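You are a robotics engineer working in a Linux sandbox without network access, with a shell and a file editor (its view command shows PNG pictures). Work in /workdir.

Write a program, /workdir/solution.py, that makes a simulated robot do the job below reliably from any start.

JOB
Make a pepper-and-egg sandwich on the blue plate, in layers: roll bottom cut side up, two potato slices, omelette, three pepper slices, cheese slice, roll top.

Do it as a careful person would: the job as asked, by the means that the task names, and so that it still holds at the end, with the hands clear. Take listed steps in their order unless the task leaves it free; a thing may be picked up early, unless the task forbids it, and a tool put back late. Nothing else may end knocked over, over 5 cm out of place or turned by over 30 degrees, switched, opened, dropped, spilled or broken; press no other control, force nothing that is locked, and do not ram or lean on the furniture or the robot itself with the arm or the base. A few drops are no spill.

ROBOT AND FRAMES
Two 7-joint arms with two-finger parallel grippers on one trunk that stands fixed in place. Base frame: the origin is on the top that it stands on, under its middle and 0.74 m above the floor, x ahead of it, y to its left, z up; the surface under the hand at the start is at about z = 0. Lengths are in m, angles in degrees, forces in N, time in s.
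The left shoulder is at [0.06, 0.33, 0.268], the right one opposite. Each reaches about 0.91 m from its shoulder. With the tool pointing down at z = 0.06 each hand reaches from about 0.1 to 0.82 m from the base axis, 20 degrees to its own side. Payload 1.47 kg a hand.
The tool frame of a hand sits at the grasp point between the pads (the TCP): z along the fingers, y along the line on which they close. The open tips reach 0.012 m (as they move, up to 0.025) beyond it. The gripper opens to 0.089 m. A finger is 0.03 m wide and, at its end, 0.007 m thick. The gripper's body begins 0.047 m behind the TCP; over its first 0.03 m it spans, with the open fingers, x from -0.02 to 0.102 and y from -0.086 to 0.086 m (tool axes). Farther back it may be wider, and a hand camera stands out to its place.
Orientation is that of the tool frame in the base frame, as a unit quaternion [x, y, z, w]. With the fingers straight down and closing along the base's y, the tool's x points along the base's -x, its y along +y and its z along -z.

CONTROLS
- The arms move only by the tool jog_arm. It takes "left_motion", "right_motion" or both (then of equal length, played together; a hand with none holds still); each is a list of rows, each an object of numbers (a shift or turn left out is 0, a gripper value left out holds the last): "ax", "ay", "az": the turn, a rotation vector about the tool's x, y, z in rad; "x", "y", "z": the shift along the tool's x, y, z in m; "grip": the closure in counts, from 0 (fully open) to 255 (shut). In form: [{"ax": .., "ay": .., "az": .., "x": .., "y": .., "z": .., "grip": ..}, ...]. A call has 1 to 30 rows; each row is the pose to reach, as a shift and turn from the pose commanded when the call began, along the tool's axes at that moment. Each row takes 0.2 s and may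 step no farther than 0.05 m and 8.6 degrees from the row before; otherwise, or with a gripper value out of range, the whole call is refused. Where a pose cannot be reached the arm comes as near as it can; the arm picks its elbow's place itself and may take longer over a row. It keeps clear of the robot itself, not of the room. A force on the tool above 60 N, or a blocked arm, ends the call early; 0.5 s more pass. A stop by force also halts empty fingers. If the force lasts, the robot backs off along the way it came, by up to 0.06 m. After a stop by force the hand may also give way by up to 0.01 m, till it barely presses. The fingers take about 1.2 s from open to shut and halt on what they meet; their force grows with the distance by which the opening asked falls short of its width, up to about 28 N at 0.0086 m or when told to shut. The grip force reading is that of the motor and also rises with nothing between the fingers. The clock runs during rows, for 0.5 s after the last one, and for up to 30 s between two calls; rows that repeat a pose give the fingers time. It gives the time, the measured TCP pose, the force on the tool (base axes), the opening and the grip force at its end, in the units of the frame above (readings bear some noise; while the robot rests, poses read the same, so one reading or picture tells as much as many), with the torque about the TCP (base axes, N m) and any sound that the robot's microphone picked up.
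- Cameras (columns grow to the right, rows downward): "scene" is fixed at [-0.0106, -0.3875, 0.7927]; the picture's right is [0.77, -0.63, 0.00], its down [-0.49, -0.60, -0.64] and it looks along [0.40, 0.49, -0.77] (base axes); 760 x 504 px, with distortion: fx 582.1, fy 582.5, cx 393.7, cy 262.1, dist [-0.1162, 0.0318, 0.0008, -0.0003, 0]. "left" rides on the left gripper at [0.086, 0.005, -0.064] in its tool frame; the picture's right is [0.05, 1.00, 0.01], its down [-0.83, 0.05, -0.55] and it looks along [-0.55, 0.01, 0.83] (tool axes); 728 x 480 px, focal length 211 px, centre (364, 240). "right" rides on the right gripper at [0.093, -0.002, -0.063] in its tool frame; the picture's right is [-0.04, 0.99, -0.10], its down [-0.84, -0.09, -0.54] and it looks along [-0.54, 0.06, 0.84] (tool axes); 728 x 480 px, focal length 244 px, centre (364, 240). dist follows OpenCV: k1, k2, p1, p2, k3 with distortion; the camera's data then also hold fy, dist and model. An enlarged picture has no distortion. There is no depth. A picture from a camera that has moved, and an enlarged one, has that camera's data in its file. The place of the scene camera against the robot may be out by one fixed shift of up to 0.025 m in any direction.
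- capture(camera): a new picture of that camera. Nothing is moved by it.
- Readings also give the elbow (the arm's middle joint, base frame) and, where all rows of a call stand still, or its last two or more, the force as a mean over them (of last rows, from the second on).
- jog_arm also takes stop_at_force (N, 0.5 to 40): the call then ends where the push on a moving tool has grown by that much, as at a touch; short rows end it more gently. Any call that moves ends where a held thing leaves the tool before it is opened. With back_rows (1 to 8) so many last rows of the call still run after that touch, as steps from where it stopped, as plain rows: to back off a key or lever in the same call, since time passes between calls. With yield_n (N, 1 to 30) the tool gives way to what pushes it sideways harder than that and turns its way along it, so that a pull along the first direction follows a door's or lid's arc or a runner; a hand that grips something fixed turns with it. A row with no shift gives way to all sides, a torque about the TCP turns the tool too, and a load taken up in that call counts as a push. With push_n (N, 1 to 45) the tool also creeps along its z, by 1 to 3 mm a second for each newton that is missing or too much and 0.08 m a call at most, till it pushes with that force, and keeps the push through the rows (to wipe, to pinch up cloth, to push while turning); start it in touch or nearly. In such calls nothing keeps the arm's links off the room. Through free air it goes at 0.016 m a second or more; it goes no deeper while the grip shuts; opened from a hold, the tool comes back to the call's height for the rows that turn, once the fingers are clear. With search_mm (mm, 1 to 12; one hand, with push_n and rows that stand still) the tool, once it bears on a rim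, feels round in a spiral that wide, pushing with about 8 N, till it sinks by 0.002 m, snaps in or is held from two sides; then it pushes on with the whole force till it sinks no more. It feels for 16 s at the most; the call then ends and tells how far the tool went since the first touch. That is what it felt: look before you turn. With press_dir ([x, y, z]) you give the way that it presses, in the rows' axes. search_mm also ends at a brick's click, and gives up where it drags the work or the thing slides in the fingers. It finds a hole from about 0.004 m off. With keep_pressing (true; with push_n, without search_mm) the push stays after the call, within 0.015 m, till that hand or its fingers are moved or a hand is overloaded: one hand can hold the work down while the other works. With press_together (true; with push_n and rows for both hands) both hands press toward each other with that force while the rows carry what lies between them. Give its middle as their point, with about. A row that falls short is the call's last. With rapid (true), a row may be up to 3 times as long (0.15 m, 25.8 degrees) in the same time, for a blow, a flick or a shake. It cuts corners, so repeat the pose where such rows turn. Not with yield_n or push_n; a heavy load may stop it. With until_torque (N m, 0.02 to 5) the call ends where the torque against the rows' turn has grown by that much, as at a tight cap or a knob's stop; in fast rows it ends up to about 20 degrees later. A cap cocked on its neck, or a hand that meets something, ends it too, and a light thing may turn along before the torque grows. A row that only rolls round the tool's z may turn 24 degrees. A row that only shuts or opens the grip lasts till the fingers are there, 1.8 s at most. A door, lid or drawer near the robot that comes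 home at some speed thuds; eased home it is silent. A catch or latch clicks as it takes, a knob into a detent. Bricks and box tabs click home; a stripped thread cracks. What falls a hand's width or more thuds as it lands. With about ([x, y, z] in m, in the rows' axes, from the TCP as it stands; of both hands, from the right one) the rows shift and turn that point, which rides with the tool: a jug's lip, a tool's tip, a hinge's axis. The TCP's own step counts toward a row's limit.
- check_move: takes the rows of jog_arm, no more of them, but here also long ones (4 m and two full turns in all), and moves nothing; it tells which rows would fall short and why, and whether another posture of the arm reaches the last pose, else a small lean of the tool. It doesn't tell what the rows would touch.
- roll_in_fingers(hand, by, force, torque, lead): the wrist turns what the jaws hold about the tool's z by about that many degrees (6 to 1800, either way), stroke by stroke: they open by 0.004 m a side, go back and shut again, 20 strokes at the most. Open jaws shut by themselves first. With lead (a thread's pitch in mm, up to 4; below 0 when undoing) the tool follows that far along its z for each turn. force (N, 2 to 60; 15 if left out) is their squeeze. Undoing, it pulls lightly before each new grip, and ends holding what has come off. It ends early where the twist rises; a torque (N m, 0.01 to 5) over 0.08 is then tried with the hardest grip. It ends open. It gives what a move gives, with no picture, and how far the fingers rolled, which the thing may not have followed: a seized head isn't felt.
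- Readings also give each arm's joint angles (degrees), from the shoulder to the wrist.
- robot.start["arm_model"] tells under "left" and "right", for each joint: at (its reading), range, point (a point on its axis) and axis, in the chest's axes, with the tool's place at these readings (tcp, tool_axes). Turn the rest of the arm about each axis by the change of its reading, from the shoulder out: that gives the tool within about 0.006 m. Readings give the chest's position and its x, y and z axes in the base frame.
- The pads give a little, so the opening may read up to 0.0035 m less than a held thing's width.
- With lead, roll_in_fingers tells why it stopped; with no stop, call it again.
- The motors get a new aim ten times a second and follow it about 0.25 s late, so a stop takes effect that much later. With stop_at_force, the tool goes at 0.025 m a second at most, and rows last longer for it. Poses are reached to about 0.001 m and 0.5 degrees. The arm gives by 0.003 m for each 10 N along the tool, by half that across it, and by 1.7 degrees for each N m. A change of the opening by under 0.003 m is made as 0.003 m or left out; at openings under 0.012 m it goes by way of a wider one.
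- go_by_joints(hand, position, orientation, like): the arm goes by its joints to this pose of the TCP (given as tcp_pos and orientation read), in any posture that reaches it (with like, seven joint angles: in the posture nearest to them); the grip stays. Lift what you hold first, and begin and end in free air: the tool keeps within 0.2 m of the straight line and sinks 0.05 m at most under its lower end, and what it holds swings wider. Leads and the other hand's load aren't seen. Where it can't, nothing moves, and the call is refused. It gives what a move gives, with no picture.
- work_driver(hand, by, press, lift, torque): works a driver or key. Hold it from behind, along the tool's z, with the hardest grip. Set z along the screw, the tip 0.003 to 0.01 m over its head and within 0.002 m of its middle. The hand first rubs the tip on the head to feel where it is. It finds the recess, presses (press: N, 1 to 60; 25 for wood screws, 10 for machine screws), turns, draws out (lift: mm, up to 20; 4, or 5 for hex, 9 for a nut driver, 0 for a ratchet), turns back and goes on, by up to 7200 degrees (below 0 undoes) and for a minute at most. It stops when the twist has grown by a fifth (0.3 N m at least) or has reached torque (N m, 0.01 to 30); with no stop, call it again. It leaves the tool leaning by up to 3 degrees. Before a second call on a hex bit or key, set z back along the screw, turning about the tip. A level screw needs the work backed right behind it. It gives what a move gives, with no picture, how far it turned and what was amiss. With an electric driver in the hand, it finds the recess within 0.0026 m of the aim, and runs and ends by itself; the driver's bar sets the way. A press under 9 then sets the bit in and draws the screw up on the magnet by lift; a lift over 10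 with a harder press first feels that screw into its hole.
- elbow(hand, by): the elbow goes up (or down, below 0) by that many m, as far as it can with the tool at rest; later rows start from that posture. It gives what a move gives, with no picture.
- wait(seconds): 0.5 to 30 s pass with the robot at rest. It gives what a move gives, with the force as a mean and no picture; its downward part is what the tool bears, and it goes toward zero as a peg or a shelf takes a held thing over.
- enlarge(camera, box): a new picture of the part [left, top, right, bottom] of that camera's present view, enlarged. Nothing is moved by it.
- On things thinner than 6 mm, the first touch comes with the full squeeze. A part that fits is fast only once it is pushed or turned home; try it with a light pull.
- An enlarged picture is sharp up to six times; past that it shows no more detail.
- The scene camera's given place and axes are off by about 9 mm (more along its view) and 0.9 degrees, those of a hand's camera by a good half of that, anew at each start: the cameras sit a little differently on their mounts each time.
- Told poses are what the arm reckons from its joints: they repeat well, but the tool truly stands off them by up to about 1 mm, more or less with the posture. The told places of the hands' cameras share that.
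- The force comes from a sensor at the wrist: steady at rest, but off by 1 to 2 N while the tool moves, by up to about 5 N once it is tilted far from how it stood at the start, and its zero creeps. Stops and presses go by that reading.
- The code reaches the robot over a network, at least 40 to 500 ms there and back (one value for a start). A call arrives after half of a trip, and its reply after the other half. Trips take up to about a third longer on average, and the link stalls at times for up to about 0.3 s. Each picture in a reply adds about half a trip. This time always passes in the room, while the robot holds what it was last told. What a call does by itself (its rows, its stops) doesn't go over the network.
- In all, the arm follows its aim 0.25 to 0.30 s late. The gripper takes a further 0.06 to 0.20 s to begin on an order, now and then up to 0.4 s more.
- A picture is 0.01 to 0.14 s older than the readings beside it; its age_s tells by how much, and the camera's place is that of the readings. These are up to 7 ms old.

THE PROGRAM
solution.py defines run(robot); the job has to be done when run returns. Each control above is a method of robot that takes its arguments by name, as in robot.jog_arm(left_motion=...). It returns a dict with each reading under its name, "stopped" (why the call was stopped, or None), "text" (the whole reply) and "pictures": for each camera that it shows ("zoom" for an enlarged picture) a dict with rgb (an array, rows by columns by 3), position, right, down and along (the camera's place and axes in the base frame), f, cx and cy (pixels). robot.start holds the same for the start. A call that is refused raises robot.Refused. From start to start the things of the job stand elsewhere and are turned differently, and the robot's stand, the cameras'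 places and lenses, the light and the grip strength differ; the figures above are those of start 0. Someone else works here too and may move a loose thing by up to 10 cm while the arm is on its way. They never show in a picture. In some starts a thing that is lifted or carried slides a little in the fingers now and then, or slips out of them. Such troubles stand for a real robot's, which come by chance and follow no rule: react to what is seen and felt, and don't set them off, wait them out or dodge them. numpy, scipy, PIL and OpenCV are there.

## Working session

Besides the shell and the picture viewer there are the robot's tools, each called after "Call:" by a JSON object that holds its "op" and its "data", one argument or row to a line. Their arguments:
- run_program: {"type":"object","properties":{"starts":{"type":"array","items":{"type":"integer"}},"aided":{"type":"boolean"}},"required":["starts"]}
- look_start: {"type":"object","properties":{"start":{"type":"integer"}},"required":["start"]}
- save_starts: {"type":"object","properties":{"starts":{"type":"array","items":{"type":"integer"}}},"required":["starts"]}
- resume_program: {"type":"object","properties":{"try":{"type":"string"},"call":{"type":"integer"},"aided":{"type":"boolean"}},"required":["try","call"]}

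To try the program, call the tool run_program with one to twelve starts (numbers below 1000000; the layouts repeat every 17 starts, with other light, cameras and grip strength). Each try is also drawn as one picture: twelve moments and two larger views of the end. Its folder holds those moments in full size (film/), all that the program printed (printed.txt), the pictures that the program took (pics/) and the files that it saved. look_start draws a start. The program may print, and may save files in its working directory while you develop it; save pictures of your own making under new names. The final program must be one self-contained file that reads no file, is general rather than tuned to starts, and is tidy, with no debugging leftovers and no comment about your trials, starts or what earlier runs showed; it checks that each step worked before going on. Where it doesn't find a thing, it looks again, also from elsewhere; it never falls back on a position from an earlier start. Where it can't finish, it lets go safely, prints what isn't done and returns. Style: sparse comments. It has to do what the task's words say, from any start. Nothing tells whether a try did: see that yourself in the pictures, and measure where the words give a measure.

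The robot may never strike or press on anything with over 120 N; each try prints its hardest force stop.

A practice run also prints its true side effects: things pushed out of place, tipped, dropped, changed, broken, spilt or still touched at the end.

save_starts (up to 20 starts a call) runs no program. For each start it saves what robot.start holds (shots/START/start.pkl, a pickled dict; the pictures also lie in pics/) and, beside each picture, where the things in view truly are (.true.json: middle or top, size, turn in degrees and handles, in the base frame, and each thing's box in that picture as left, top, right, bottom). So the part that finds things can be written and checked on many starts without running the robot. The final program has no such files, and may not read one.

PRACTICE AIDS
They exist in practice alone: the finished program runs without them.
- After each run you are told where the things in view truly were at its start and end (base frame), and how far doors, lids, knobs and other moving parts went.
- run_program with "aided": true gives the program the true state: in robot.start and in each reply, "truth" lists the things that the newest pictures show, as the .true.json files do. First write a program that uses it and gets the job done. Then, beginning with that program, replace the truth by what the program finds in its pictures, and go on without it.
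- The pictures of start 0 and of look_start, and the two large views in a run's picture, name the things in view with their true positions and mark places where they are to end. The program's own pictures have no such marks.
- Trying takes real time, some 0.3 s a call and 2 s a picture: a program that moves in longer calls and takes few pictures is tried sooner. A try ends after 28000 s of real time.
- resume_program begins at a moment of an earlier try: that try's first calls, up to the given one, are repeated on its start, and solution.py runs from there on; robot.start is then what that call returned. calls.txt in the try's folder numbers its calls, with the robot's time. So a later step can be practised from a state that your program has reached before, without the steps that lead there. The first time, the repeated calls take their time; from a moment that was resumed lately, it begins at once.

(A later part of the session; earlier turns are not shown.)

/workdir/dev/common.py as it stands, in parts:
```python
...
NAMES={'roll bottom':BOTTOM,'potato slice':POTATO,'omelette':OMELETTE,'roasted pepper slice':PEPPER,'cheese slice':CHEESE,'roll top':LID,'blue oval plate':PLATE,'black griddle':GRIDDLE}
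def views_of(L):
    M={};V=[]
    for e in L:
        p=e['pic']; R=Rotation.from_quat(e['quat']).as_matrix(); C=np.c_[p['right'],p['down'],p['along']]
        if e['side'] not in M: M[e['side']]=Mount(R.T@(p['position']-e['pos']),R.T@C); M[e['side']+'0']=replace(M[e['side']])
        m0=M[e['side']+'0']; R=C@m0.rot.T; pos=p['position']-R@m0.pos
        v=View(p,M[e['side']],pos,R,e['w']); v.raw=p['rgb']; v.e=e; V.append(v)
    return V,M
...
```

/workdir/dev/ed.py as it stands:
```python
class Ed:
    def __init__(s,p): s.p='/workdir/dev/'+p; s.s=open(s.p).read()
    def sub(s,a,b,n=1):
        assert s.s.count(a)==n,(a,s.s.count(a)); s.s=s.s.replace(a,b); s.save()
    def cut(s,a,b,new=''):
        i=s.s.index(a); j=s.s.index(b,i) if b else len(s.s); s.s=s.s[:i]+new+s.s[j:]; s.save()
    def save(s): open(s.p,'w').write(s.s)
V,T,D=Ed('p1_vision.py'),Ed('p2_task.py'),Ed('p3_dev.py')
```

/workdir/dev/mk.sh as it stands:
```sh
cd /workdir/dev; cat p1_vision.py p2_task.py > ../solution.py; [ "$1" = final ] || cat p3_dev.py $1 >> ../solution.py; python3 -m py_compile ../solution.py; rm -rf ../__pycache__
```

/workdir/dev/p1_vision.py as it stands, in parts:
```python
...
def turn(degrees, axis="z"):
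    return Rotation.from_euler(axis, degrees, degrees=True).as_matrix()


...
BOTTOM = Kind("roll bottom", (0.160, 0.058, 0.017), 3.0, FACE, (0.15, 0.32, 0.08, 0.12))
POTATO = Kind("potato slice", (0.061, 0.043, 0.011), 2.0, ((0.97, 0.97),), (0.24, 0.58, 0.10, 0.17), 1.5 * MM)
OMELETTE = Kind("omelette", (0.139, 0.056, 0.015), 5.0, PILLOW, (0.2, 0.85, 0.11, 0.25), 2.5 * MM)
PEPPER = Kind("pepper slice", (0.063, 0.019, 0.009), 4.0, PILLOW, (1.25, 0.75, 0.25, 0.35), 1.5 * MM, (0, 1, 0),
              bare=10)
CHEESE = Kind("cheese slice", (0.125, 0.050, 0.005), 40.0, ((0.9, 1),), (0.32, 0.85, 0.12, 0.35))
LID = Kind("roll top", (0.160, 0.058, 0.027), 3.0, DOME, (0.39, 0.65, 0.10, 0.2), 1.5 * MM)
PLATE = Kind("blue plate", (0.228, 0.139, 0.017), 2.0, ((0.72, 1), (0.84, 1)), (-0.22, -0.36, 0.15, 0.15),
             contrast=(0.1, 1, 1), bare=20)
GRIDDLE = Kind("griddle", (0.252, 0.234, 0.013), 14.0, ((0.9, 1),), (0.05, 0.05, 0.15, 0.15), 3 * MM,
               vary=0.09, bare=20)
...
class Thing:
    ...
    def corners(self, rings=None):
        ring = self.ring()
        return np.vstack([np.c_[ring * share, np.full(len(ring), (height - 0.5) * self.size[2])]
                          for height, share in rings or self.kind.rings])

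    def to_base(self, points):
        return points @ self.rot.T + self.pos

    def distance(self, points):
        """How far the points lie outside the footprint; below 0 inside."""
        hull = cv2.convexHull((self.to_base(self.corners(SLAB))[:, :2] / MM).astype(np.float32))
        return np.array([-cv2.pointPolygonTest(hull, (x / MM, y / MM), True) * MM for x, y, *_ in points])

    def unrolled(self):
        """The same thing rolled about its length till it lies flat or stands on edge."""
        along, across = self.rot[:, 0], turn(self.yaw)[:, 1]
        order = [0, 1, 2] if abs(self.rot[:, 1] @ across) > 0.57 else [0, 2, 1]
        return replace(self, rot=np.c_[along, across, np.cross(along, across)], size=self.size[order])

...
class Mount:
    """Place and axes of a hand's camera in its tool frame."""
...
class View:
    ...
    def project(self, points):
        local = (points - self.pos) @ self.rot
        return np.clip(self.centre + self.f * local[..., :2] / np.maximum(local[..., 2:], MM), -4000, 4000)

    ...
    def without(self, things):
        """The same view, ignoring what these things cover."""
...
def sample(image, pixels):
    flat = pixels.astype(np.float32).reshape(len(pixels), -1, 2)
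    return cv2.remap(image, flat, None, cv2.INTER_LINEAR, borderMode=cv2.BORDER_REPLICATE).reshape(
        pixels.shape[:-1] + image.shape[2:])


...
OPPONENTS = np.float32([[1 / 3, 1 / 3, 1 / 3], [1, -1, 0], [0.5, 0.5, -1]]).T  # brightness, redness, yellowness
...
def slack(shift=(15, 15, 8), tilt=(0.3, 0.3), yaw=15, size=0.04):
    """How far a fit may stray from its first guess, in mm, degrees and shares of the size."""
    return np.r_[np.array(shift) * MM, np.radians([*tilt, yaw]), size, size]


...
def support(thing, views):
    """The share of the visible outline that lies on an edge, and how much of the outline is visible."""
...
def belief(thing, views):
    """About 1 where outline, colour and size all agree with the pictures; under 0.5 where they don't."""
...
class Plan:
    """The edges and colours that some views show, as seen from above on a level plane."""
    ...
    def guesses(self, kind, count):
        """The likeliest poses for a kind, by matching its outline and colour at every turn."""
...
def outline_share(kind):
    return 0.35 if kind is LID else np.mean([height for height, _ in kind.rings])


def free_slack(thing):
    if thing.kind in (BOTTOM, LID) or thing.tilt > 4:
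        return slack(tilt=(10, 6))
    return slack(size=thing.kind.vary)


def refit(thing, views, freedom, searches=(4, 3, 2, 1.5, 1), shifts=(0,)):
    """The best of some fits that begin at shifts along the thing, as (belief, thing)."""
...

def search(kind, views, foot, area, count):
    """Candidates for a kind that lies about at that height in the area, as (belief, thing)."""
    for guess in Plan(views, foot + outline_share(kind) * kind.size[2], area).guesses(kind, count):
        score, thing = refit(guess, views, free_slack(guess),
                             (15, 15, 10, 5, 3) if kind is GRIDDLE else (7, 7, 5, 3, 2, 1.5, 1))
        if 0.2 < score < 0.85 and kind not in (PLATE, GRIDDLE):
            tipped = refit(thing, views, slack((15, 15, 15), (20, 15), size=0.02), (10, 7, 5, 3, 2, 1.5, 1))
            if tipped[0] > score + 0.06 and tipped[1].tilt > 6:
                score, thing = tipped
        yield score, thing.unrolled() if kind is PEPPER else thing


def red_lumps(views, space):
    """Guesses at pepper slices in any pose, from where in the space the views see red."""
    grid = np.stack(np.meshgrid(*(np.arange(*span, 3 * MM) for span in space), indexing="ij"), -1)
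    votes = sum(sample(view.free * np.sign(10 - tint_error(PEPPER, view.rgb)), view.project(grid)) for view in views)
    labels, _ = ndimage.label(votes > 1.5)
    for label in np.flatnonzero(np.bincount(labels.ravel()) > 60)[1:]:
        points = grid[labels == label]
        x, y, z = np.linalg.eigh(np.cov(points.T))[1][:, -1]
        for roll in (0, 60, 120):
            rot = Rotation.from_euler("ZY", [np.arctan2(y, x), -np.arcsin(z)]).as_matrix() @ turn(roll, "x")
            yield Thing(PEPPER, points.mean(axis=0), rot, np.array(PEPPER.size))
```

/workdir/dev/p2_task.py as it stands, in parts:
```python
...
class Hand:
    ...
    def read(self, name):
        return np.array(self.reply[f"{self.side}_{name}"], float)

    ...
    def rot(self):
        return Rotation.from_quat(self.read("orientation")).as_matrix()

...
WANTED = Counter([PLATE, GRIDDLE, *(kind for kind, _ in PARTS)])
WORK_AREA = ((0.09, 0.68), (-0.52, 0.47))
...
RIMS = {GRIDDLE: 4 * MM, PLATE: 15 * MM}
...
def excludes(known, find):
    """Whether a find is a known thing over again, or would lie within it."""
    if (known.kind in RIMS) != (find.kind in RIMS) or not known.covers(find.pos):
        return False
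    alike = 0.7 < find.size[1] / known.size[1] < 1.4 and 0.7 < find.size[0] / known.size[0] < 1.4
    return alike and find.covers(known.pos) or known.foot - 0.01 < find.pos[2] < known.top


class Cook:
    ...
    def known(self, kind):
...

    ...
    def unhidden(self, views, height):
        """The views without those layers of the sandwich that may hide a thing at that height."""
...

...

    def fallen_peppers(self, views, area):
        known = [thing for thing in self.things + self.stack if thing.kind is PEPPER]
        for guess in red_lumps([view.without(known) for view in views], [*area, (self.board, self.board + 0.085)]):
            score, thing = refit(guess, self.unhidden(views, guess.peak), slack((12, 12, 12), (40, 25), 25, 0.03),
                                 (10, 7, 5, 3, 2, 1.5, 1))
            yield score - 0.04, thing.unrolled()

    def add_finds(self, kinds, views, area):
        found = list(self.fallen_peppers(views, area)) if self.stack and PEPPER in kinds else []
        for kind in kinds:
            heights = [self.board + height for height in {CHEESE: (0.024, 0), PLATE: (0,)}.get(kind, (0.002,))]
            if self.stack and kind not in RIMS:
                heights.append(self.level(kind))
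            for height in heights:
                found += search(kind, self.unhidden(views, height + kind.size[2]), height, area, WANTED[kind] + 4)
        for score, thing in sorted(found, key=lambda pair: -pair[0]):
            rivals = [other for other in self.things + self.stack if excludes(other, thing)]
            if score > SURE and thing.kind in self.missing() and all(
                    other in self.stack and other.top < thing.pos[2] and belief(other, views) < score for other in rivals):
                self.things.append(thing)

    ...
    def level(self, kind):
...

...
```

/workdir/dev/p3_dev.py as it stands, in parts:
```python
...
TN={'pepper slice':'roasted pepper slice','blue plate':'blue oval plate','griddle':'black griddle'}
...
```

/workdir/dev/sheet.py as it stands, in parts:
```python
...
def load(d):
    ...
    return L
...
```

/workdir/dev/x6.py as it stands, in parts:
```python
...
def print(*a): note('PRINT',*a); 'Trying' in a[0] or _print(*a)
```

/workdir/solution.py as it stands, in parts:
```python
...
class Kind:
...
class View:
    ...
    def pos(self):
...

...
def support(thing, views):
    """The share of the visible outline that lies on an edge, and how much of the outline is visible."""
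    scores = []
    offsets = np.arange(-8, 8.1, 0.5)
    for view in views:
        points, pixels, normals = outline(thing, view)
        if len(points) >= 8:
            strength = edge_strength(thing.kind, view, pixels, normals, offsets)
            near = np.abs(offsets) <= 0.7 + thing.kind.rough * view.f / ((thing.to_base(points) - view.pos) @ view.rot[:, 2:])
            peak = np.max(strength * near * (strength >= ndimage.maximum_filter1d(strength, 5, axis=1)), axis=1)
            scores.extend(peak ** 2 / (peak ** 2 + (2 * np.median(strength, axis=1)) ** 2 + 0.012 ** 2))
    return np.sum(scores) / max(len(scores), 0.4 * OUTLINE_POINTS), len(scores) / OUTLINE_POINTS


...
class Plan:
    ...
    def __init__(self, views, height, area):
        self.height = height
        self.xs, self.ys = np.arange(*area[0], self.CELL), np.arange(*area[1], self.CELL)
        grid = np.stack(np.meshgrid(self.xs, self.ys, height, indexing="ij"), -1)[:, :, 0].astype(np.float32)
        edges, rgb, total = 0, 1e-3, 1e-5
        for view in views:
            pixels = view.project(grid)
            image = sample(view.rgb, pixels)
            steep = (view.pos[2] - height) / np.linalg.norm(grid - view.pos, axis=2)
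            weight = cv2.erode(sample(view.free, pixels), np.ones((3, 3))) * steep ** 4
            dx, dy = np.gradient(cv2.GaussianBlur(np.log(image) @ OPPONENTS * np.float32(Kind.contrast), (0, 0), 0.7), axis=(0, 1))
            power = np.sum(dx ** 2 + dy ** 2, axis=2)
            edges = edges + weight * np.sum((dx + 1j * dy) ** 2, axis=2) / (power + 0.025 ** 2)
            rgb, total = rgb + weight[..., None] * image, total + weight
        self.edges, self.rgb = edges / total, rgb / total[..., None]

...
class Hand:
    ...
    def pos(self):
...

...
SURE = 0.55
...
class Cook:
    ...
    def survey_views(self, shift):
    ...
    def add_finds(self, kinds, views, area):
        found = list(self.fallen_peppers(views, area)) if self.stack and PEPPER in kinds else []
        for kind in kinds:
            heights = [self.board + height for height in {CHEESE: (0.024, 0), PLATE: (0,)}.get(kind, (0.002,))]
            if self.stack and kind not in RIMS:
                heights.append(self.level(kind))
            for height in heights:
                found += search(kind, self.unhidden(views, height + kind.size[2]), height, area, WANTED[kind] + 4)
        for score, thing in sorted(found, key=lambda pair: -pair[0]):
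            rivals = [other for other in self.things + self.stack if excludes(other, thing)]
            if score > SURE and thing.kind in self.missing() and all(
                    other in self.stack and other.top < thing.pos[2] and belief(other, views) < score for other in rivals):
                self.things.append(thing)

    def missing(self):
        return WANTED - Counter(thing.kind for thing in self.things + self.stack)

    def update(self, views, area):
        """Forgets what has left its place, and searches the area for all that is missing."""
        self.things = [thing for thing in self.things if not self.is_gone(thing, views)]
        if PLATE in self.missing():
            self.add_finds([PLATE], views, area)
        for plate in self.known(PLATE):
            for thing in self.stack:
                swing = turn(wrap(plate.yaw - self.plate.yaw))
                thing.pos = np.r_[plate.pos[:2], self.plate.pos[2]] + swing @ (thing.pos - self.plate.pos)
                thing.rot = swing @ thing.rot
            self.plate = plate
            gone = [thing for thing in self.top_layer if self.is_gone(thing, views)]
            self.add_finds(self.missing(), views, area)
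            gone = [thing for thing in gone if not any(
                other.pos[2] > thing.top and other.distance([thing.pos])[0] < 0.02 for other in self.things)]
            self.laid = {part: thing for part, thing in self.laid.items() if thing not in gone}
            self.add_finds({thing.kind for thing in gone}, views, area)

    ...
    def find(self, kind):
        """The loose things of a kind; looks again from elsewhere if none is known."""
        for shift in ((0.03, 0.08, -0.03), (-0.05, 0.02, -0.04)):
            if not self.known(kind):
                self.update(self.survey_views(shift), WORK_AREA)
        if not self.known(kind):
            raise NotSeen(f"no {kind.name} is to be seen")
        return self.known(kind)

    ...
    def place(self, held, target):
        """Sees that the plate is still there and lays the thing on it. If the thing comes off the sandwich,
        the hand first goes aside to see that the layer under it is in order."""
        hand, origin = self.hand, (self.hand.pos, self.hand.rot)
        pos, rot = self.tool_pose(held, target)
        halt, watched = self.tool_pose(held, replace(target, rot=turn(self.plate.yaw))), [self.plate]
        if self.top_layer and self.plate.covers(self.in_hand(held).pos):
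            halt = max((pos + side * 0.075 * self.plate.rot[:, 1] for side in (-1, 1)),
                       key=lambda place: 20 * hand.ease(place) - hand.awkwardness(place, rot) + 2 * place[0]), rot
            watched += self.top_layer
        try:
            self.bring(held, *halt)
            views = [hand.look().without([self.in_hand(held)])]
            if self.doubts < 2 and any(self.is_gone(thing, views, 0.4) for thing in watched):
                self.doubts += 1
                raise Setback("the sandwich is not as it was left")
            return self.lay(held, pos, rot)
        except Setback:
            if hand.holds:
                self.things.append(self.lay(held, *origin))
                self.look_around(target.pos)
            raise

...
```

```bash
cd /workdir/dev; python3 - <<'E'
from ed import *
V.cut("def search(kind","def red_lumps(",'''def search(kind, views, foot, area, count, pitches):
    """Candidates for a kind that lies about at that height in the area, as (belief, thing).
    Doubtful ones are also tried tipped, beginning at each of the pitches."""
    for guess in Plan(views, foot + outline_share(kind) * kind.size[2], area).guesses(kind, count):
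        score, thing = refit(guess, views, free_slack(guess),
                             (15, 15, 10, 5, 3) if kind is GRIDDLE else (7, 7, 5, 3, 2, 1.5, 1))
        if 0.2 < score < 0.85 and kind not in (PLATE, GRIDDLE):
            for start in [replace(thing, rot=thing.rot @ turn(pitch, "y")) for pitch in pitches]:
                tipped = refit(start, views, slack((15, 15, 15), (20, 15), size=0.02), (10, 7, 5, 3, 2, 1.5, 1))
                if tipped[0] > score + 0.06 and tipped[1].tilt > 6:
                    score, thing = tipped
        yield score, thing.unrolled() if kind is PEPPER else thing


''')
T.cut('''            heights = [self.board + height''','''        for score, thing in sorted(found''','''            planes = [(self.board + height, (0,)) for height in {CHEESE: (0.024, 0), PLATE: (0,)}.get(kind, (0.002,))]
            if self.stack and kind not in RIMS:
                planes += [(self.level(kind), (0,)), ((self.board + self.level(kind)) / 2 + 0.005, (-25, 25))]
            for foot, pitches in planes:
                found += search(kind, self.unhidden(views, foot + kind.size[2] + 0.03 * any(pitches)), foot, area,
                                WANTED[kind] + 4, pitches)
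''')
E
cat > t9.py <<'E'
import sys,re; sys.path.insert(0,'/workdir/dev')
from common import *
K={k.name:k for k in NAMES.values()}; TN={v.name:k for k,v in NAMES.items()}
for f in sorted(glob.glob('/workdir/runs/0*/notes.txt')):
    r=f.split('/')[-2]
    if not re.search(sys.argv[1],r): continue
    L=None
    for m in re.finditer(r'^DROP ([a-z ]+) rel.*\n(?:  [^ ].*\n)*update (\[.*\])\n((?:    b.*\n)*)',open(f).read(),re.M):
        kind=K[m.group(1)]; idx=eval(m.group(2))
        if not re.search(sys.argv[2],kind.name): continue
        if L is None: L=load(r); V,M=views_of(L)
        tr=list({tuple(t['centre']):t for i in idx for t in L[i]['truth'] if t['name']==TN[kind.name]}.values())
        views=[V[i] for i in idx]
        for v in views: v.mount=Mount(*v.e['mount'])
        lines=m.group(3).splitlines(); isS=[' S ' in l for l in lines]
        things=[Thing(K[n],p,ro,s) for n,p,ro,s in L[idx[0]]['fits']][-len(isS):]
        c=Cook.__new__(Cook); c.laid=dict(enumerate(x for x,s in zip(things,isS) if s))
        c.things=[x for x,s in zip(things,isS) if not s and x.kind is not kind]; c.plate=c.known(PLATE)[0]; c.board=c.plate.foot
        t=max(tr,key=lambda t:min([np.linalg.norm(t['centre']-x.pos) for x in c.stack if x.kind is kind]+[.02])*100-np.linalg.norm(t['centre']-c.plate.pos))
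        t0=time.time(); c.add_finds([kind],views,[(x-.22,x+.22) for x in t['centre'][:2]]); dt=time.time()-t0
        def desc(xs):
            if not xs: return 'NONE'
            x=min(xs,key=lambda x:np.linalg.norm(x.pos-t['centre']))
            return f"b{belief(x,c.unhidden(views,x.peak)):.2f} e{np.linalg.norm(x.pos-t['centre'])*1000:.0f} t{x.tilt:.0f}"
        a,b=desc([x for x,s in zip(things,isS) if not s and x.kind is kind]),desc(c.known(kind))
        if a!=b or 'all' in os.environ: print(r[:4]+r[-2:],idx[0],kind.name,'tilt',t['tilt'],'| was',a,'| now',b,f'{dt:.0f}s')
E
(python3 t9.py '02[678]' 'cheese|roll|omel|pot' > /tmp/a.txt &  python3 t9.py '03' 'cheese|roll|omel|pot' > /tmp/b.txt; wait); cat /tmp/a.txt /tmp/b.txt
```

```text
026_34 14 potato slice tilt 0 | was b0.81 e0 t0 | now b0.81 e1 t0 1s
026_34 27 omelette tilt 0 | was b0.75 e1 t0 | now b0.76 e1 t0 1s
026_34 68 cheese slice tilt 21 | was b0.78 e3 t18 | now b0.77 e3 t16 2s
026_35 10 roll bottom tilt 28 | was b0.77 e6 t16 | now b0.76 e7 t16 0s
026_37 10 roll bottom tilt 25 | was b0.71 e7 t13 | now b0.71 e6 t13 0s
026_40 26 omelette tilt 23 | was b0.77 e2 t23 | now b0.78 e4 t24 1s
026_40 54 cheese slice tilt 0 | was b0.73 e0 t0 | now b0.73 e1 t0 2s
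026_40 59 roll top tilt 11 | was b0.77 e2 t6 | now b0.77 e3 t7 1s
026_44 14 potato slice tilt 11 | was b0.80 e1 t0 | now b0.87 e2 t0 1s
026_44 36 omelette tilt 8 | was b0.84 e2 t10 | now b0.84 e2 t9 1s
026_44 69 cheese slice tilt 0 | was b0.82 e2 t0 | now b0.82 e1 t0 2s
026_48 43 omelette tilt 4 | was b0.81 e2 t0 | now b0.82 e1 t0 1s
027_36 14 roll bottom tilt 29 | was b0.75 e6 t16 | now b0.74 e8 t16 0s
027_36 23 potato slice tilt 16 | was b0.88 e0 t15 | now b0.88 e1 t15 1s
027_36 36 omelette tilt 4 | was b0.77 e3 t0 | now b0.77 e4 t0 1s
027_38 22 potato slice tilt 0 | was b0.83 e1 t0 | now b0.84 e1 t0 1s
027_39 14 potato slice tilt 0 | was b0.80 e0 t0 | now b0.80 e1 t0 1s
027_39 35 potato slice tilt 25 | was b0.74 e3 t0 | now b0.75 e2 t0 1s
027_39 75 roll top tilt 0 | was NONE | now b0.77 e1 t0 1s
027_42 10 roll bottom tilt 7 | was NONE | now b0.91 e1 t7 0s
027_46 10 roll bottom tilt 0 | was b0.94 e1 t1 | now b0.94 e0 t1 0s
027_46 32 omelette tilt 5 | was b0.82 e3 t0 | now b0.83 e3 t0 1s
027_49 18 potato slice tilt 0 | was b0.72 e3 t0 | now b0.73 e2 t0 1s
027_49 43 cheese slice tilt 0 | was b0.69 e1 t0 | now b0.70 e1 t0 2s
027_49 52 roll top tilt 0 | was b0.77 e1 t0 | now b0.76 e2 t1 1s
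028_41 71 cheese slice tilt 0 | was b0.70 e1 t0 | now b0.69 e1 t0 2s
028_41 80 roll top tilt 180 | was b0.92 e19 t14 | now b0.92 e19 t13 1s
028_43 27 omelette tilt 7 | was b0.87 e1 t8 | now b0.87 e2 t8 1s
028_45 10 roll bottom tilt 7 | was b0.93 e1 t7 | now b0.93 e2 t7 0s
028_45 19 potato slice tilt 0 | was b0.72 e3 t0 | now b0.73 e3 t0 1s
028_45 28 potato slice tilt 23 | was b0.88 e4 t17 | now b0.89 e4 t17 1s
028_47 27 potato slice tilt 0 | was b0.64 e1 t0 | now b0.64 e0 t0 1s
028_47 32 omelette tilt 0 | was b0.71 e3 t0 | now b0.72 e3 t0 1s
028_47 59 cheese slice tilt 24 | was b0.86 e1 t23 | now b0.85 e2 t23 2s
028_50 14 potato slice tilt 7 | was b0.77 e2 t0 | now b0.76 e2 t0 1s
028_50 28 potato slice tilt 0 | was b0.84 e1 t0 | now b0.83 e1 t0 1s
028_59 14 potato slice tilt 12 | was b0.87 e0 t8 | now b0.87 e1 t9 1s
028_59 27 omelette tilt 0 | was b0.79 e2 t0 | now b0.79 e3 t0 1s
032_60 34 potato slice tilt 17 | was b0.85 e1 t12 | now b0.85 e2 t12 1s
032_60 47 potato slice tilt 9 | was b0.89 e3 t0 | now b0.88 e4 t0 1s
032_60 85 cheese slice tilt 22 | was b0.92 e1 t22 | now b0.92 e0 t21 2s
032_60 107 roll top tilt 23 | was NONE | now b0.74 e1 t23 1s
032_60 124 roll top tilt 8 | was b0.68 e1 t7 | now b0.68 e1 t8 2s
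032_61 14 roll bottom tilt 1 | was b0.92 e0 t1 | now b0.92 e1 t1 0s
032_61 27 potato slice tilt 6 | was b0.85 e1 t0 | now b0.86 e1 t0 1s
032_61 82 cheese slice tilt 4 | was b0.82 e2 t0 | now b0.81 e2 t0 2s
032_61 91 cheese slice tilt 11 | was b0.89 e1 t10 | now b0.89 e0 t10 2s
032_61 104 roll top tilt 1 | was b0.70 e0 t1 | now b0.71 e0 t2 1s
032_65 14 roll bottom tilt 7 | was b0.93 e1 t7 | now b0.93 e2 t7 0s
032_65 27 potato slice tilt 15 | was b0.77 e2 t15 | now b0.76 e2 t15 1s
032_65 40 potato slice tilt 26 | was b0.64 e4 t0 | now b0.70 e4 t11 1s
032_65 53 omelette tilt 7 | was b0.67 e3 t0 | now b0.71 e2 t8 1s
032_67 40 potato slice tilt 9 | was b0.82 e1 t0 | now b0.84 e1 t0 1s
032_67 92 cheese slice tilt 22 | was b0.76 e2 t21 | now b0.81 e1 t22 2s
032_67 116 roll top tilt 25 | was NONE | now b0.59 e1 t26 2s
032_68 27 potato slice tilt 9 | was b0.74 e5 t0 | now b0.75 e5 t0 1s
032_68 40 potato slice tilt 8 | was b0.80 e1 t0 | now b0.81 e1 t0 1s
032_68 53 omelette tilt 7 | was b0.79 e3 t7 | now b0.79 e2 t7 1s
032_68 100 roll top tilt 16 | was b0.63 e4 t14 | now b0.72 e1 t16 2s
032_68 109 roll top tilt 27 | was NONE | now b0.72 e1 t27 2s
```

```bash
cd /workdir/dev; cat > /tmp/d.py <<'E'
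import sys,re; sys.path.insert(0,'/workdir/dev')
from common import *
L=load('032_start65'); V,M=views_of(L); views=V[78:81]
for v in views: v.mount=Mount(*v.e['mount'])
t=[t for t in L[78]['truth'] if t['name']=='cheese slice'][0]; print(t)
for foot in (.026,.036,.058):
  for g in Plan(views,foot+.0045,[(x-.22,x+.22) for x in t['centre'][:2]]).guesses(CHEESE,10):
    if np.linalg.norm(g.pos-t['centre'])<.05:
        out=[]
        for p in (-25,0,25):
          for r in (-20,0,20):
            b,x=refit(replace(g,rot=g.rot@turn(p,'y')@turn(r,'x')),views,slack((15,15,15),(20,15),size=.02),(10,7,5,3,2,1.5,1)); out.append(f'{p},{r}: {b:.2f} e{np.linalg.norm(x.pos-t["centre"])*1000:.0f} t{x.tilt:.0f}')
        print(foot,g.pos*1000,round(g.yaw),out)
    else: print('.',end='')
best=max((refit(Thing(CHEESE,np.array(t['centre']),turn(t['yaw'])@turn(p,'y')@turn(r,'x'),np.array(CHEESE.size)),views,slack((5,5,5),(10,10),size=.02)) for p in (-30,-20,20,30) for r in (-25,0,25)),key=lambda p:p[0])
print(best[0],best[1].pos*1000,Rotation.from_matrix(best[1].rot).as_euler('ZYX',degrees=True))
E
python3 /tmp/d.py
```

```text
{'name': 'cheese slice', 'centre': [0.279, 0.11, 0.042], 'size': [0.125, 0.05, 0.005], 'yaw': -101.0, 'tilt': 35, 'foot_top_z': [0.004, 0.08]}
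...0.026 [283.   96.   28.5] 90 ['-25,-20: 0.38 e24 t10', '-25,0: 0.38 e24 t9', '-25,20: 0.40 e25 t7', '0,-20: 0.54 e15 t19', '0,0: 0.54 e14 t20', '0,20: 0.55 e15 t19', '25,-20: 0.75 e6 t34', '25,0: 0.52 e13 t23', '25,20: 0.52 e13 t23']
.0.026 [281.   80.   28.5] 90 ['-25,-20: 0.35 e23 t8', '-25,0: 0.31 e24 t9', '-25,20: 0.27 e22 t5', '0,-20: 0.40 e18 t14', '0,0: 0.37 e20 t13', '0,20: 0.34 e22 t11', '25,-20: 0.42 e30 t24', '25,0: 0.42 e28 t23', '25,20: 0.42 e30 t24']
........0.036 [279.   94.   38.5] 90 ['-25,-20: 0.39 e25 t8', '-25,0: 0.45 e20 t2', '-25,20: 0.44 e18 t2', '0,-20: 0.74 e6 t34', '0,0: 0.74 e6 t34', '0,20: 0.74 e6 t34', '25,-20: 0.74 e6 t34', '25,0: 0.74 e6 t34', '25,20: 0.75 e6 t34']
...0.036 [281.  126.   38.5] 85 ['-25,-20: 0.31 e15 t26', '-25,0: 0.33 e15 t11', '-25,20: 0.31 e15 t3', '0,-20: 0.47 e12 t21', '0,0: 0.46 e12 t20', '0,20: 0.47 e11 t21', '25,-20: 0.66 e4 t31', '25,0: 0.63 e4 t30', '25,20: 0.65 e4 t31']
....0.058 [273.   98.   60.5] 90 ['-25,-20: 0.34 e14 t14', '-25,0: 0.41 e20 t3', '-25,20: 0.37 e23 t3', '0,-20: 0.41 e14 t15', '0,0: 0.43 e13 t17', '0,20: 0.50 e13 t19', '25,-20: 0.48 e14 t30', '25,0: 0.48 e14 t31', '25,20: 0.49 e14 t31']
..0.058 [273.   64.   60.5] 90 ['-25,-20: 0.35 e49 t26', '-25,0: 0.39 e42 t19', '-25,20: 0.29 e43 t18', '0,-20: 0.32 e46 t15', '0,0: 0.32 e45 t4', '0,20: 0.33 e45 t5', '25,-20: 0.41 e50 t26', '25,0: 0.42 e51 t26', '25,20: 0.42 e50 t26']
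0.058 [279.  118.   60.5] 80 ['-25,-20: 0.43 e27 t5', '-25,0: 0.33 e25 t10', '-25,20: 0.41 e30 t6', '0,-20: 0.40 e23 t5', '0,0: 0.39 e16 t9', '0,20: 0.40 e14 t11', '25,-20: 0.82 e2 t33', '25,0: 0.66 e4 t32', '25,20: 0.65 e4 t32']
..0.8225223588441426 [279.  108.6  40.5] [-101.1  -33.3    3.3]
```

```bash
cd /workdir/dev; python3 - <<'E'
from ed import *
old=open('p1_v29.txt').read()
V.cut("def search(kind","def red_lumps(",old[old.index("def search(kind"):].rstrip()+"\n\n\n")
T.cut('''    def fallen_peppers(''','''        for score, thing in sorted(found''','''    def fallen(self, kind, views, area):
        """Candidates that lean on the sandwich or on a rim, as (belief, thing)."""
        if kind is PEPPER:
            known = [thing for thing in self.things + self.stack if thing.kind is kind]
            guesses = red_lumps([view.without(known) for view in views], [*area, (self.board, self.board + 0.085)])
        else:
            plan = Plan(views, (self.board + self.level(kind)) / 2 + 0.012, area)
            guesses = [replace(guess, rot=guess.rot @ turn(pitch, "y"))
                       for guess in plan.guesses(kind, 8) for pitch in (-25, 25)
                       if self.plate.distance([guess.pos])[0] < 0.04]
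        for guess in guesses:
            clear = self.unhidden(views, guess.peak)
            for _ in range(2):
                score, guess = refit(replace(guess, size=np.array(kind.size)), clear,
                                     slack((12, 12, 12), (30, 20), 20, 0.025), (10, 7, 5, 3, 2, 1.5, 1))
            yield score - 0.04, guess.unrolled() if kind is PEPPER else guess

    def add_finds(self, kinds, views, area):
        found = []
        for kind in kinds:
            heights = [self.board + height for height in {CHEESE: (0.024, 0), PLATE: (0,)}.get(kind, (0.002,))]
            if self.stack and kind not in RIMS:
                heights.append(self.level(kind))
                found += self.fallen(kind, views, area)
            for height in heights:
                found += search(kind, self.unhidden(views, height + kind.size[2]), height, area, WANTED[kind] + 4)
''')
E
sed -i "s/if a!=b or 'all' in os.environ/if 'NONE' in a+b or max(abs(float(x[1:])-float(y[1:]))*k for x,y,k in zip(a.split(),b.split(),(40,1,.5)))>1.5/" t9.py
(python3 t9.py '02[678]' . > /tmp/a.txt &  python3 t9.py '03' . > /tmp/b.txt; wait); cat /tmp/a.txt /tmp/b.txt
```

```text
026_34 68 cheese slice tilt 21 | was b0.78 e3 t18 | now b0.75 e3 t14 1s
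026_34 82 roll top tilt 129 | was NONE | now b0.61 e21 t50 2s
026_37 42 pepper slice tilt 0 | was b0.92 e5 t41 | now b0.93 e3 t0 1s
026_40 26 omelette tilt 23 | was b0.77 e2 t23 | now b0.78 e4 t24 1s
026_40 40 pepper slice tilt 19 | was b0.65 e3 t0 | now b0.82 e3 t22 1s
026_44 14 potato slice tilt 11 | was b0.80 e1 t0 | now b0.87 e2 t0 1s
027_36 14 roll bottom tilt 29 | was b0.75 e6 t16 | now b0.74 e8 t16 0s
027_36 45 pepper slice tilt 15 | was b0.81 e3 t0 | now b0.90 e1 t15 1s
027_39 48 pepper slice tilt 0 | was b0.78 e1 t0 | now b0.88 e2 t2 1s
027_39 57 pepper slice tilt 0 | was b0.83 e0 t0 | now b0.91 e3 t1 1s
027_39 62 pepper slice tilt 0 | was b0.83 e2 t0 | now b0.89 e3 t2 1s
027_39 75 roll top tilt 0 | was NONE | now b0.77 e1 t0 2s
027_42 10 roll bottom tilt 7 | was NONE | now b0.91 e1 t7 0s
027_46 50 pepper slice tilt 62 | was b0.67 e9 t0 | now b0.39 e1 t6 1s
028_45 41 pepper slice tilt 0 | was b0.87 e342 t0 | now b0.76 e1 t1 1s
028_45 50 pepper slice tilt 180 | was b0.71 e1 t0 | now b0.88 e2 t1 1s
028_47 27 potato slice tilt 0 | was b0.64 e1 t0 | now b0.68 e1 t3 1s
028_59 53 pepper slice tilt 25 | was b0.92 e1 t0 | now b0.87 e1 t0 1s
030_43 48 pepper slice tilt 9 | was b0.95 e1 t0 | now b0.96 e1 t6 1s
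030_50 26 pepper slice tilt 21 | was b0.79 e4 t0 | now b0.74 e4 t0 1s
030_50 44 pepper slice tilt 171 | was b0.85 e3 t0 | now b0.90 e4 t7 1s
030_59 35 pepper slice tilt 63 | was b0.94 e139 t1 | now b0.83 e1 t62 1s
030_62 40 pepper slice tilt 64 | was b0.82 e58 t18 | now b0.74 e1 t63 1s
030_66 35 pepper slice tilt 84 | was b0.96 e242 t0 | now b0.72 e2 t2 1s
031_62 39 pepper slice tilt 17 | was b0.85 e1 t16 | now b0.85 e3 t16 1s
031_62 69 pepper slice tilt 0 | was b0.85 e2 t2 | now b0.89 e3 t2 1s
031_63 70 pepper slice tilt 18 | was b0.75 e5 t18 | now b0.69 e5 t0 1s
031_66 34 pepper slice tilt 9 | was b0.97 e2 t9 | now b0.94 e2 t0 1s
031_66 78 pepper slice tilt 10 | was b0.93 e2 t0 | now b0.97 e1 t8 1s
031_66 87 pepper slice tilt 0 | was b0.95 e0 t0 | now b0.94 e2 t0 1s
032_60 107 roll top tilt 23 | was NONE | now b0.74 e1 t22 2s
032_61 82 cheese slice tilt 4 | was b0.82 e2 t0 | now b0.88 e0 t4 2s
032_65 40 potato slice tilt 26 | was b0.64 e4 t0 | now b0.70 e4 t11 1s
032_65 53 omelette tilt 7 | was b0.67 e3 t0 | now b0.71 e2 t8 1s
032_65 78 cheese slice tilt 35 | was NONE | now b0.82 e2 t33 1s
032_67 27 potato slice tilt 9 | was b0.75 e1 t0 | now b0.80 e1 t10 1s
032_67 92 cheese slice tilt 22 | was b0.76 e2 t21 | now b0.82 e1 t22 2s
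032_67 116 roll top tilt 25 | was NONE | now b0.60 e1 t25 2s
032_68 100 roll top tilt 16 | was b0.63 e4 t14 | now b0.72 e1 t16 2s
032_68 109 roll top tilt 27 | was NONE | now b0.72 e1 t27 2s
```

```bash
cd /workdir; python3 - <<'E'
import glob,re,collections
import numpy as np
d=collections.defaultdict(list)
for f in sorted(glob.glob('runs/02[3-9]*/notes.txt')+glob.glob('runs/03*/notes.txt')):
    m=re.search(r'^update \[0.*\n((?:    b.*\n)*)',open(f).read(),re.M)
    ls=m.group(1).splitlines()
    if len(ls)!=11: print(f,len(ls),[re.match(r'    b\S+  ([a-z ]+) ',l).group(1)[:6] for l in ls])
    for l in ls:
        q=re.match(r'    b(\S+)  ([a-z ]+) ',l); d[q.group(2)].append((float(q.group(1)),f[5:9]+f[14:16]))
for k,v in d.items(): print(k,len(v),sorted(v)[:5],np.median([x for x,_ in v]))
E
bash dev/mk.sh final; awk 'length>120{print FILENAME": "FNR": "length}' solution.py; python3 -m pyflakes solution.py 2>&1 | head
```

```text
runs/024_start24/notes.txt 10 ['blue p', 'pepper', 'roll b', 'pepper', 'pepper', 'potato', 'potato', 'omelet', 'roll t', 'cheese']
blue plate 60 [(0.9, '023_29'), (0.9, '027_36'), (0.9, '029_62'), (0.9, '029_65'), (0.9, '030_62')] 0.92
roll bottom 60 [(0.88, '027_46'), (0.89, '026_40'), (0.9, '023_21'), (0.9, '026_44'), (0.9, '032_61')] 0.94
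pepper slice 180 [(0.72, '028_45'), (0.75, '027_49'), (0.76, '023_32'), (0.77, '023_30'), (0.78, '028_47')] 0.9
cheese slice 60 [(0.75, '025_11'), (0.76, '026_37'), (0.77, '024_24'), (0.77, '025_24'), (0.78, '023_24')] 0.86
potato slice 120 [(0.71, '027_49'), (0.74, '032_65'), (0.75, '026_48'), (0.75, '029_65'), (0.76, '023_30')] 0.87
omelette 60 [(0.65, '028_41'), (0.66, '031_63'), (0.67, '029_63'), (0.68, '023_29'), (0.68, '027_46')] 0.79
griddle 59 [(0.56, '023_24'), (0.63, '027_36'), (0.65, '023_25'), (0.65, '028_41'), (0.67, '023_29')] 0.75
roll top 60 [(0.6, '029_67'), (0.6, '032_67'), (0.62, '027_42'), (0.63, '028_41'), (0.64, '023_18')] 0.76
solution.py: 286: 126
solution.py: 326: 131
solution.py: 755: 123
python3.13: No module named pyflakes
```

```bash
cd /workdir/dev; cat > t10.py <<'E'
import sys,re; sys.path.insert(0,'/workdir/dev')
from common import *
K={k.name:k for k in NAMES.values()}
runs={}
for f in sorted(glob.glob('/workdir/runs/0*/notes.txt')):
    r=f.split('/')[-2]
    if r>='023': runs[int(r.split('start')[1])]=r
out=[]
for n,r in sorted(runs.items())[int(sys.argv[1])::2]:
    L=load(r)[:8]; V,M=views_of(L)
    for v in V: v.mount=Mount(*load.last[v.e['side']]) if hasattr(load,'last') else v.mount
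    import pickle; full=pickle.load(open(f'/workdir/runs/{r}/log.pkl','rb'))
    ms={e['side']:e['mount'] for e in full}
    for v in V: v.mount=Mount(*ms[v.e['side']])
    things=[Thing(K[n_],p,ro,s) for n_,p,ro,s in L[0]['fits']]
    board=[t for t in things if t.kind is PLATE][0].foot
    for kind in (LID,OMELETTE,CHEESE,POTATO,BOTTOM):
        c=list(search(kind,V,board+(0.024 if kind is CHEESE else 0.002),WORK_AREA,WANTED[kind]+4))
        if kind is CHEESE: c+=list(search(kind,V,board,WORK_AREA,5))
        mine=[t for t in things if t.kind is kind]
        good=[(b,i,t) for i,(b,t) in enumerate(c) if any(np.linalg.norm(t.pos-m.pos)<.008 for m in mine)]
        ghosts=[b for b,t in c if not any(excludes(o,t) for o in things)]
        if not good: print(n,kind.name,'none'); continue
        b,i,t=max(good,key=lambda p:p[0])
        px=np.vstack([sample(v.rgb,p[sample(v.free,p)>0]) for v in V for p in [v.project(t.to_base(t.corners(((0.9,.35),(0.9,.6)))))] if (sample(v.free,p)>0).sum()>10])
        out.append((kind.name,n,b,support(t,V)[0],min(g[1] for g in good),max(ghosts+[0]),*np.median(np.log(px)@OPPONENTS,axis=0)[1:]))
pickle.dump(out,open(f'/tmp/o{sys.argv[1]}.pkl','wb'))
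E
(python3 t10.py 0 & python3 t10.py 1; wait); python3 - <<'E'
import pickle,numpy as np
o=pickle.load(open('/tmp/o0.pkl','rb'))+pickle.load(open('/tmp/o1.pkl','rb'))
for k in sorted({x[0] for x in o}):
    v=np.array([x[1:] for x in o if x[0]==k]); print(k,len(v),'b mean/sd',v[:,1].mean().round(2),v[:,1].std().round(3),'rank max',v[:,3].max(),'ghost',np.sort(v[:,4])[-4:].round(2),'tint',v[:,5:].mean(0).round(2),v[:,5:].std(0).round(2))
    if k in('roll top','omelette'): print(v[np.argsort(v[:,1])[:6]].round(2))
E
```

```text
cheese slice 41 b mean/sd 0.85 0.039 rank max 0.0 ghost [0.56 0.58 0.59 0.63] tint [0.34 0.72] [0.07 0.17]
omelette 41 b mean/sd 0.78 0.066 rank max 0.0 ghost [0.   0.   0.52 0.53] tint [0.22 0.79] [0.05 0.15]
[[29.    0.65  0.66  0.    0.    0.29  0.89]
 [41.    0.65  0.67  0.    0.    0.19  1.06]
 [63.    0.67  0.69  0.    0.    0.3   0.91]
 [46.    0.67  0.7   0.    0.    0.25  0.99]
 [49.    0.69  0.7   0.    0.    0.19  0.9 ]
 [36.    0.69  0.7   0.    0.    0.2   0.85]]
potato slice 41 b mean/sd 0.87 0.047 rank max 0.0 ghost [0.49 0.51 0.57 0.59] tint [0.26 0.58] [0.05 0.09]
roll bottom 41 b mean/sd 0.93 0.019 rank max 2.0 ghost [0.53 0.53 0.54 0.55] tint [0.16 0.31] [0.06 0.07]
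roll top 41 b mean/sd 0.74 0.06 rank max 2.0 ghost [0.45 0.45 0.45 0.48] tint [0.4  0.68] [0.06 0.14]
[[67.    0.6   0.62  2.    0.48  0.5   0.62]
 [42.    0.62  0.64  1.    0.    0.47  0.65]
 [41.    0.63  0.64  1.    0.44  0.49  0.63]
 [18.    0.64  0.68  2.    0.35  0.48  0.99]
 [61.    0.65  0.66  2.    0.45  0.3   0.63]
 [59.    0.66  0.68  1.    0.    0.47  0.52]]
```

```bash
cd /workdir/dev; python3 - <<'E'
from ed import *
T.sub("def add_finds(self, kinds, views, area):","def add_finds(self, kinds, views, area, sure=SURE):")
T.sub("height, area, WANTED[kind] + 4)","height, area, WANTED[kind] + 6)")
T.cut('''            rivals = [other for other''','''    def missing(''','''            if score > sure and thing.kind in self.missing() and all(
                    other in self.stack and other.top < thing.pos[2] and belief(other, views) < score
                    for other in self.things + self.stack if excludes(other, thing)):
                self.things.append(thing)

''')
T.sub("def update(self, views, area):","def update(self, views, area, sure=SURE):")
T.sub("self.add_finds(self.missing(), views, area)","self.add_finds(self.missing(), views, area, sure)")
T.sub('''        for shift in ((0.03, 0.08, -0.03), (-0.05, 0.02, -0.04)):
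            if not self.known(kind):
                self.update(self.survey_views(shift), WORK_AREA)
''','''        for shift, sure in (((0.03, 0.08, -0.03), SURE), ((-0.05, 0.02, -0.04), SURE - 0.08)):
            if not self.known(kind):
                self.update(self.survey_views(shift), WORK_AREA, sure)
''')
V.sub('''            near = np.abs(offsets) <= 0.7 + thing.kind.rough * view.f / ((thing.to_base(points) - view.pos) @ view.rot[:, 2:])
''','''            depth = (thing.to_base(points) - view.pos) @ view.rot[:, 2:]
            near = np.abs(offsets) <= 0.7 + thing.kind.rough * view.f / depth
''')
V.sub('''            dx, dy = np.gradient(cv2.GaussianBlur(np.log(image) @ OPPONENTS * np.float32(Kind.contrast), (0, 0), 0.7), axis=(0, 1))
''','''            shades = np.log(image) @ OPPONENTS * np.float32(Kind.contrast)
            dx, dy = np.gradient(cv2.GaussianBlur(shades, (0, 0), 0.7), axis=(0, 1))
''')
T.sub('''        """Sees that the plate is still there and lays the thing on it. If the thing comes off the sandwich,
        the hand first goes aside to see that the layer under it is in order."""''','''        """Brings the thing lengthwise over the plate, sees that the plate is still there, and lays it.
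        If it comes off the sandwich, the hand goes aside instead to see that the layer under it is in order."""''')
E
cd ..; bash dev/mk.sh final; awk 'length>120{print FILENAME": "FNR": "length}' solution.py; python3 - <<'E'
import ast,collections,re
s=open('/workdir/solution.py').read(); t=ast.parse(s)
names=[n.name for n in ast.walk(t) if isinstance(n,(ast.FunctionDef,ast.ClassDef))]+[x.id for n in t.body if isinstance(n,ast.Assign) for x in ast.walk(n.targets[0]) if isinstance(x,ast.Name)]+[a.asname or a.name for n in t.body if isinstance(n,(ast.Import,ast.ImportFrom)) for a in n.names]
print('unused',[n for n in names if len(re.findall(r'\b'+n+r'\b',s))<2]); print(len(s.splitlines()))
E
sed -n '/^class Cook/,/# -------- picking/p' solution.py | sed -n '60,150p'
```

```text
unused []
1100
        for shift in ((0, 0, 0), (-0.04, 0.02, 0.02), (0.04, -0.04, 0)):
            views = self.survey_views(shift)
            if self.calibrate(views):
                self.update(views, WORK_AREA)
                things = [thing for thing in self.things if thing.kind is not GRIDDLE]
                fit(things, views, [free_slack(thing) for thing in things], (3, 2, 1.5, 1, 1),
                    [hand.mount for hand in self.hands])
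                for griddle, plate in zip(self.known(GRIDDLE), self.known(PLATE)):
                    self.onward = plate.pos - griddle.pos
                return
        raise NotSeen("no blue plate is to be seen")

    def unhidden(self, views, height):
        """The views without those layers of the sandwich that may hide a thing at that height."""
        return [view.without([thing for thing in self.stack if thing.top > height + 3 * MM]) for view in views]

    def is_gone(self, thing, views, least=0.8):
        """Whether near views show enough of the thing's place, and not the thing."""
        views = self.unhidden([view for view in views if np.linalg.norm(view.pos - thing.pos) < 0.33], thing.peak)
        return (support(thing, views)[1] > least
                and refit(thing, views, slack((2, 2, 1), yaw=2, size=0.005), (2, 1.5, 1))[0] < SURE - 0.15)

    def fallen(self, kind, views, area):
        """Candidates that lean on the sandwich or on a rim, as (belief, thing)."""
        if kind is PEPPER:
            known = [thing for thing in self.things + self.stack if thing.kind is kind]
            guesses = red_lumps([view.without(known) for view in views], [*area, (self.board, self.board + 0.085)])
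        else:
            plan = Plan(views, (self.board + self.level(kind)) / 2 + 0.012, area)
            guesses = [replace(guess, rot=guess.rot @ turn(pitch, "y"))
                       for guess in plan.guesses(kind, 8) for pitch in (-25, 25)
                       if self.plate.distance([guess.pos])[0] < 0.04]
        for guess in guesses:
            clear = self.unhidden(views, guess.peak)
            for _ in range(2):
                score, guess = refit(replace(guess, size=np.array(kind.size)), clear,
                                     slack((12, 12, 12), (30, 20), 20, 0.025), (10, 7, 5, 3, 2, 1.5, 1))
            yield score - 0.04, guess.unrolled() if kind is PEPPER else guess

    def add_finds(self, kinds, views, area, sure=SURE):
        found = []
        for kind in kinds:
            heights = [self.board + height for height in {CHEESE: (0.024, 0), PLATE: (0,)}.get(kind, (0.002,))]
            if self.stack and kind not in RIMS:
                heights.append(self.level(kind))
                found += self.fallen(kind, views, area)
            for height in heights:
                found += search(kind, self.unhidden(views, height + kind.size[2]), height, area, WANTED[kind] + 6)
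        for score, thing in sorted(found, key=lambda pair: -pair[0]):
            if score > sure and thing.kind in self.missing() and all(
                    other in self.stack and other.top < thing.pos[2] and belief(other, views) < score
                    for other in self.things + self.stack if excludes(other, thing)):
                self.things.append(thing)

    def missing(self):
        return WANTED - Counter(thing.kind for thing in self.things + self.stack)

    def update(self, views, area, sure=SURE):
        """Forgets what has left its place, and searches the area for all that is missing."""
        self.things = [thing for thing in self.things if not self.is_gone(thing, views)]
        if PLATE in self.missing():
            self.add_finds([PLATE], views, area)
        for plate in self.known(PLATE):
            for thing in self.stack:
                swing = turn(wrap(plate.yaw - self.plate.yaw))
                thing.pos = np.r_[plate.pos[:2], self.plate.pos[2]] + swing @ (thing.pos - self.plate.pos)
                thing.rot = swing @ thing.rot
            self.plate = plate
            gone = [thing for thing in self.top_layer if self.is_gone(thing, views)]
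            self.add_finds(self.missing(), views, area, sure)
            gone = [thing for thing in gone if not any(
                other.pos[2] > thing.top and other.distance([thing.pos])[0] < 0.02 for other in self.things)]
            self.laid = {part: thing for part, thing in self.laid.items() if thing not in gone}
            self.add_finds({thing.kind for thing in gone}, views, area)

    def look_around(self, place):
        centre = np.r_[np.clip(place[:2], (0.27, -0.42), (0.48, 0.36)), 0.2]
        if self.hand.ease(centre) < 0.02:
            self.use(self.hands_for(centre)[0])
        views = []
        for wrist in (40, 110, 180):
            self.hand.travel(centre, downward(self.hand.bearing(centre) + self.hand.sign * wrist))
            views.append(self.hand.look())
        self.update(views, [(middle - 0.22, middle + 0.22) for middle in place[:2]])

    def find(self, kind):
        """The loose things of a kind; looks again from elsewhere if none is known."""
        for shift, sure in (((0.03, 0.08, -0.03), SURE), ((-0.05, 0.02, -0.04), SURE - 0.08)):
            if not self.known(kind):
                self.update(self.survey_views(shift), WORK_AREA, sure)
        if not self.known(kind):
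```

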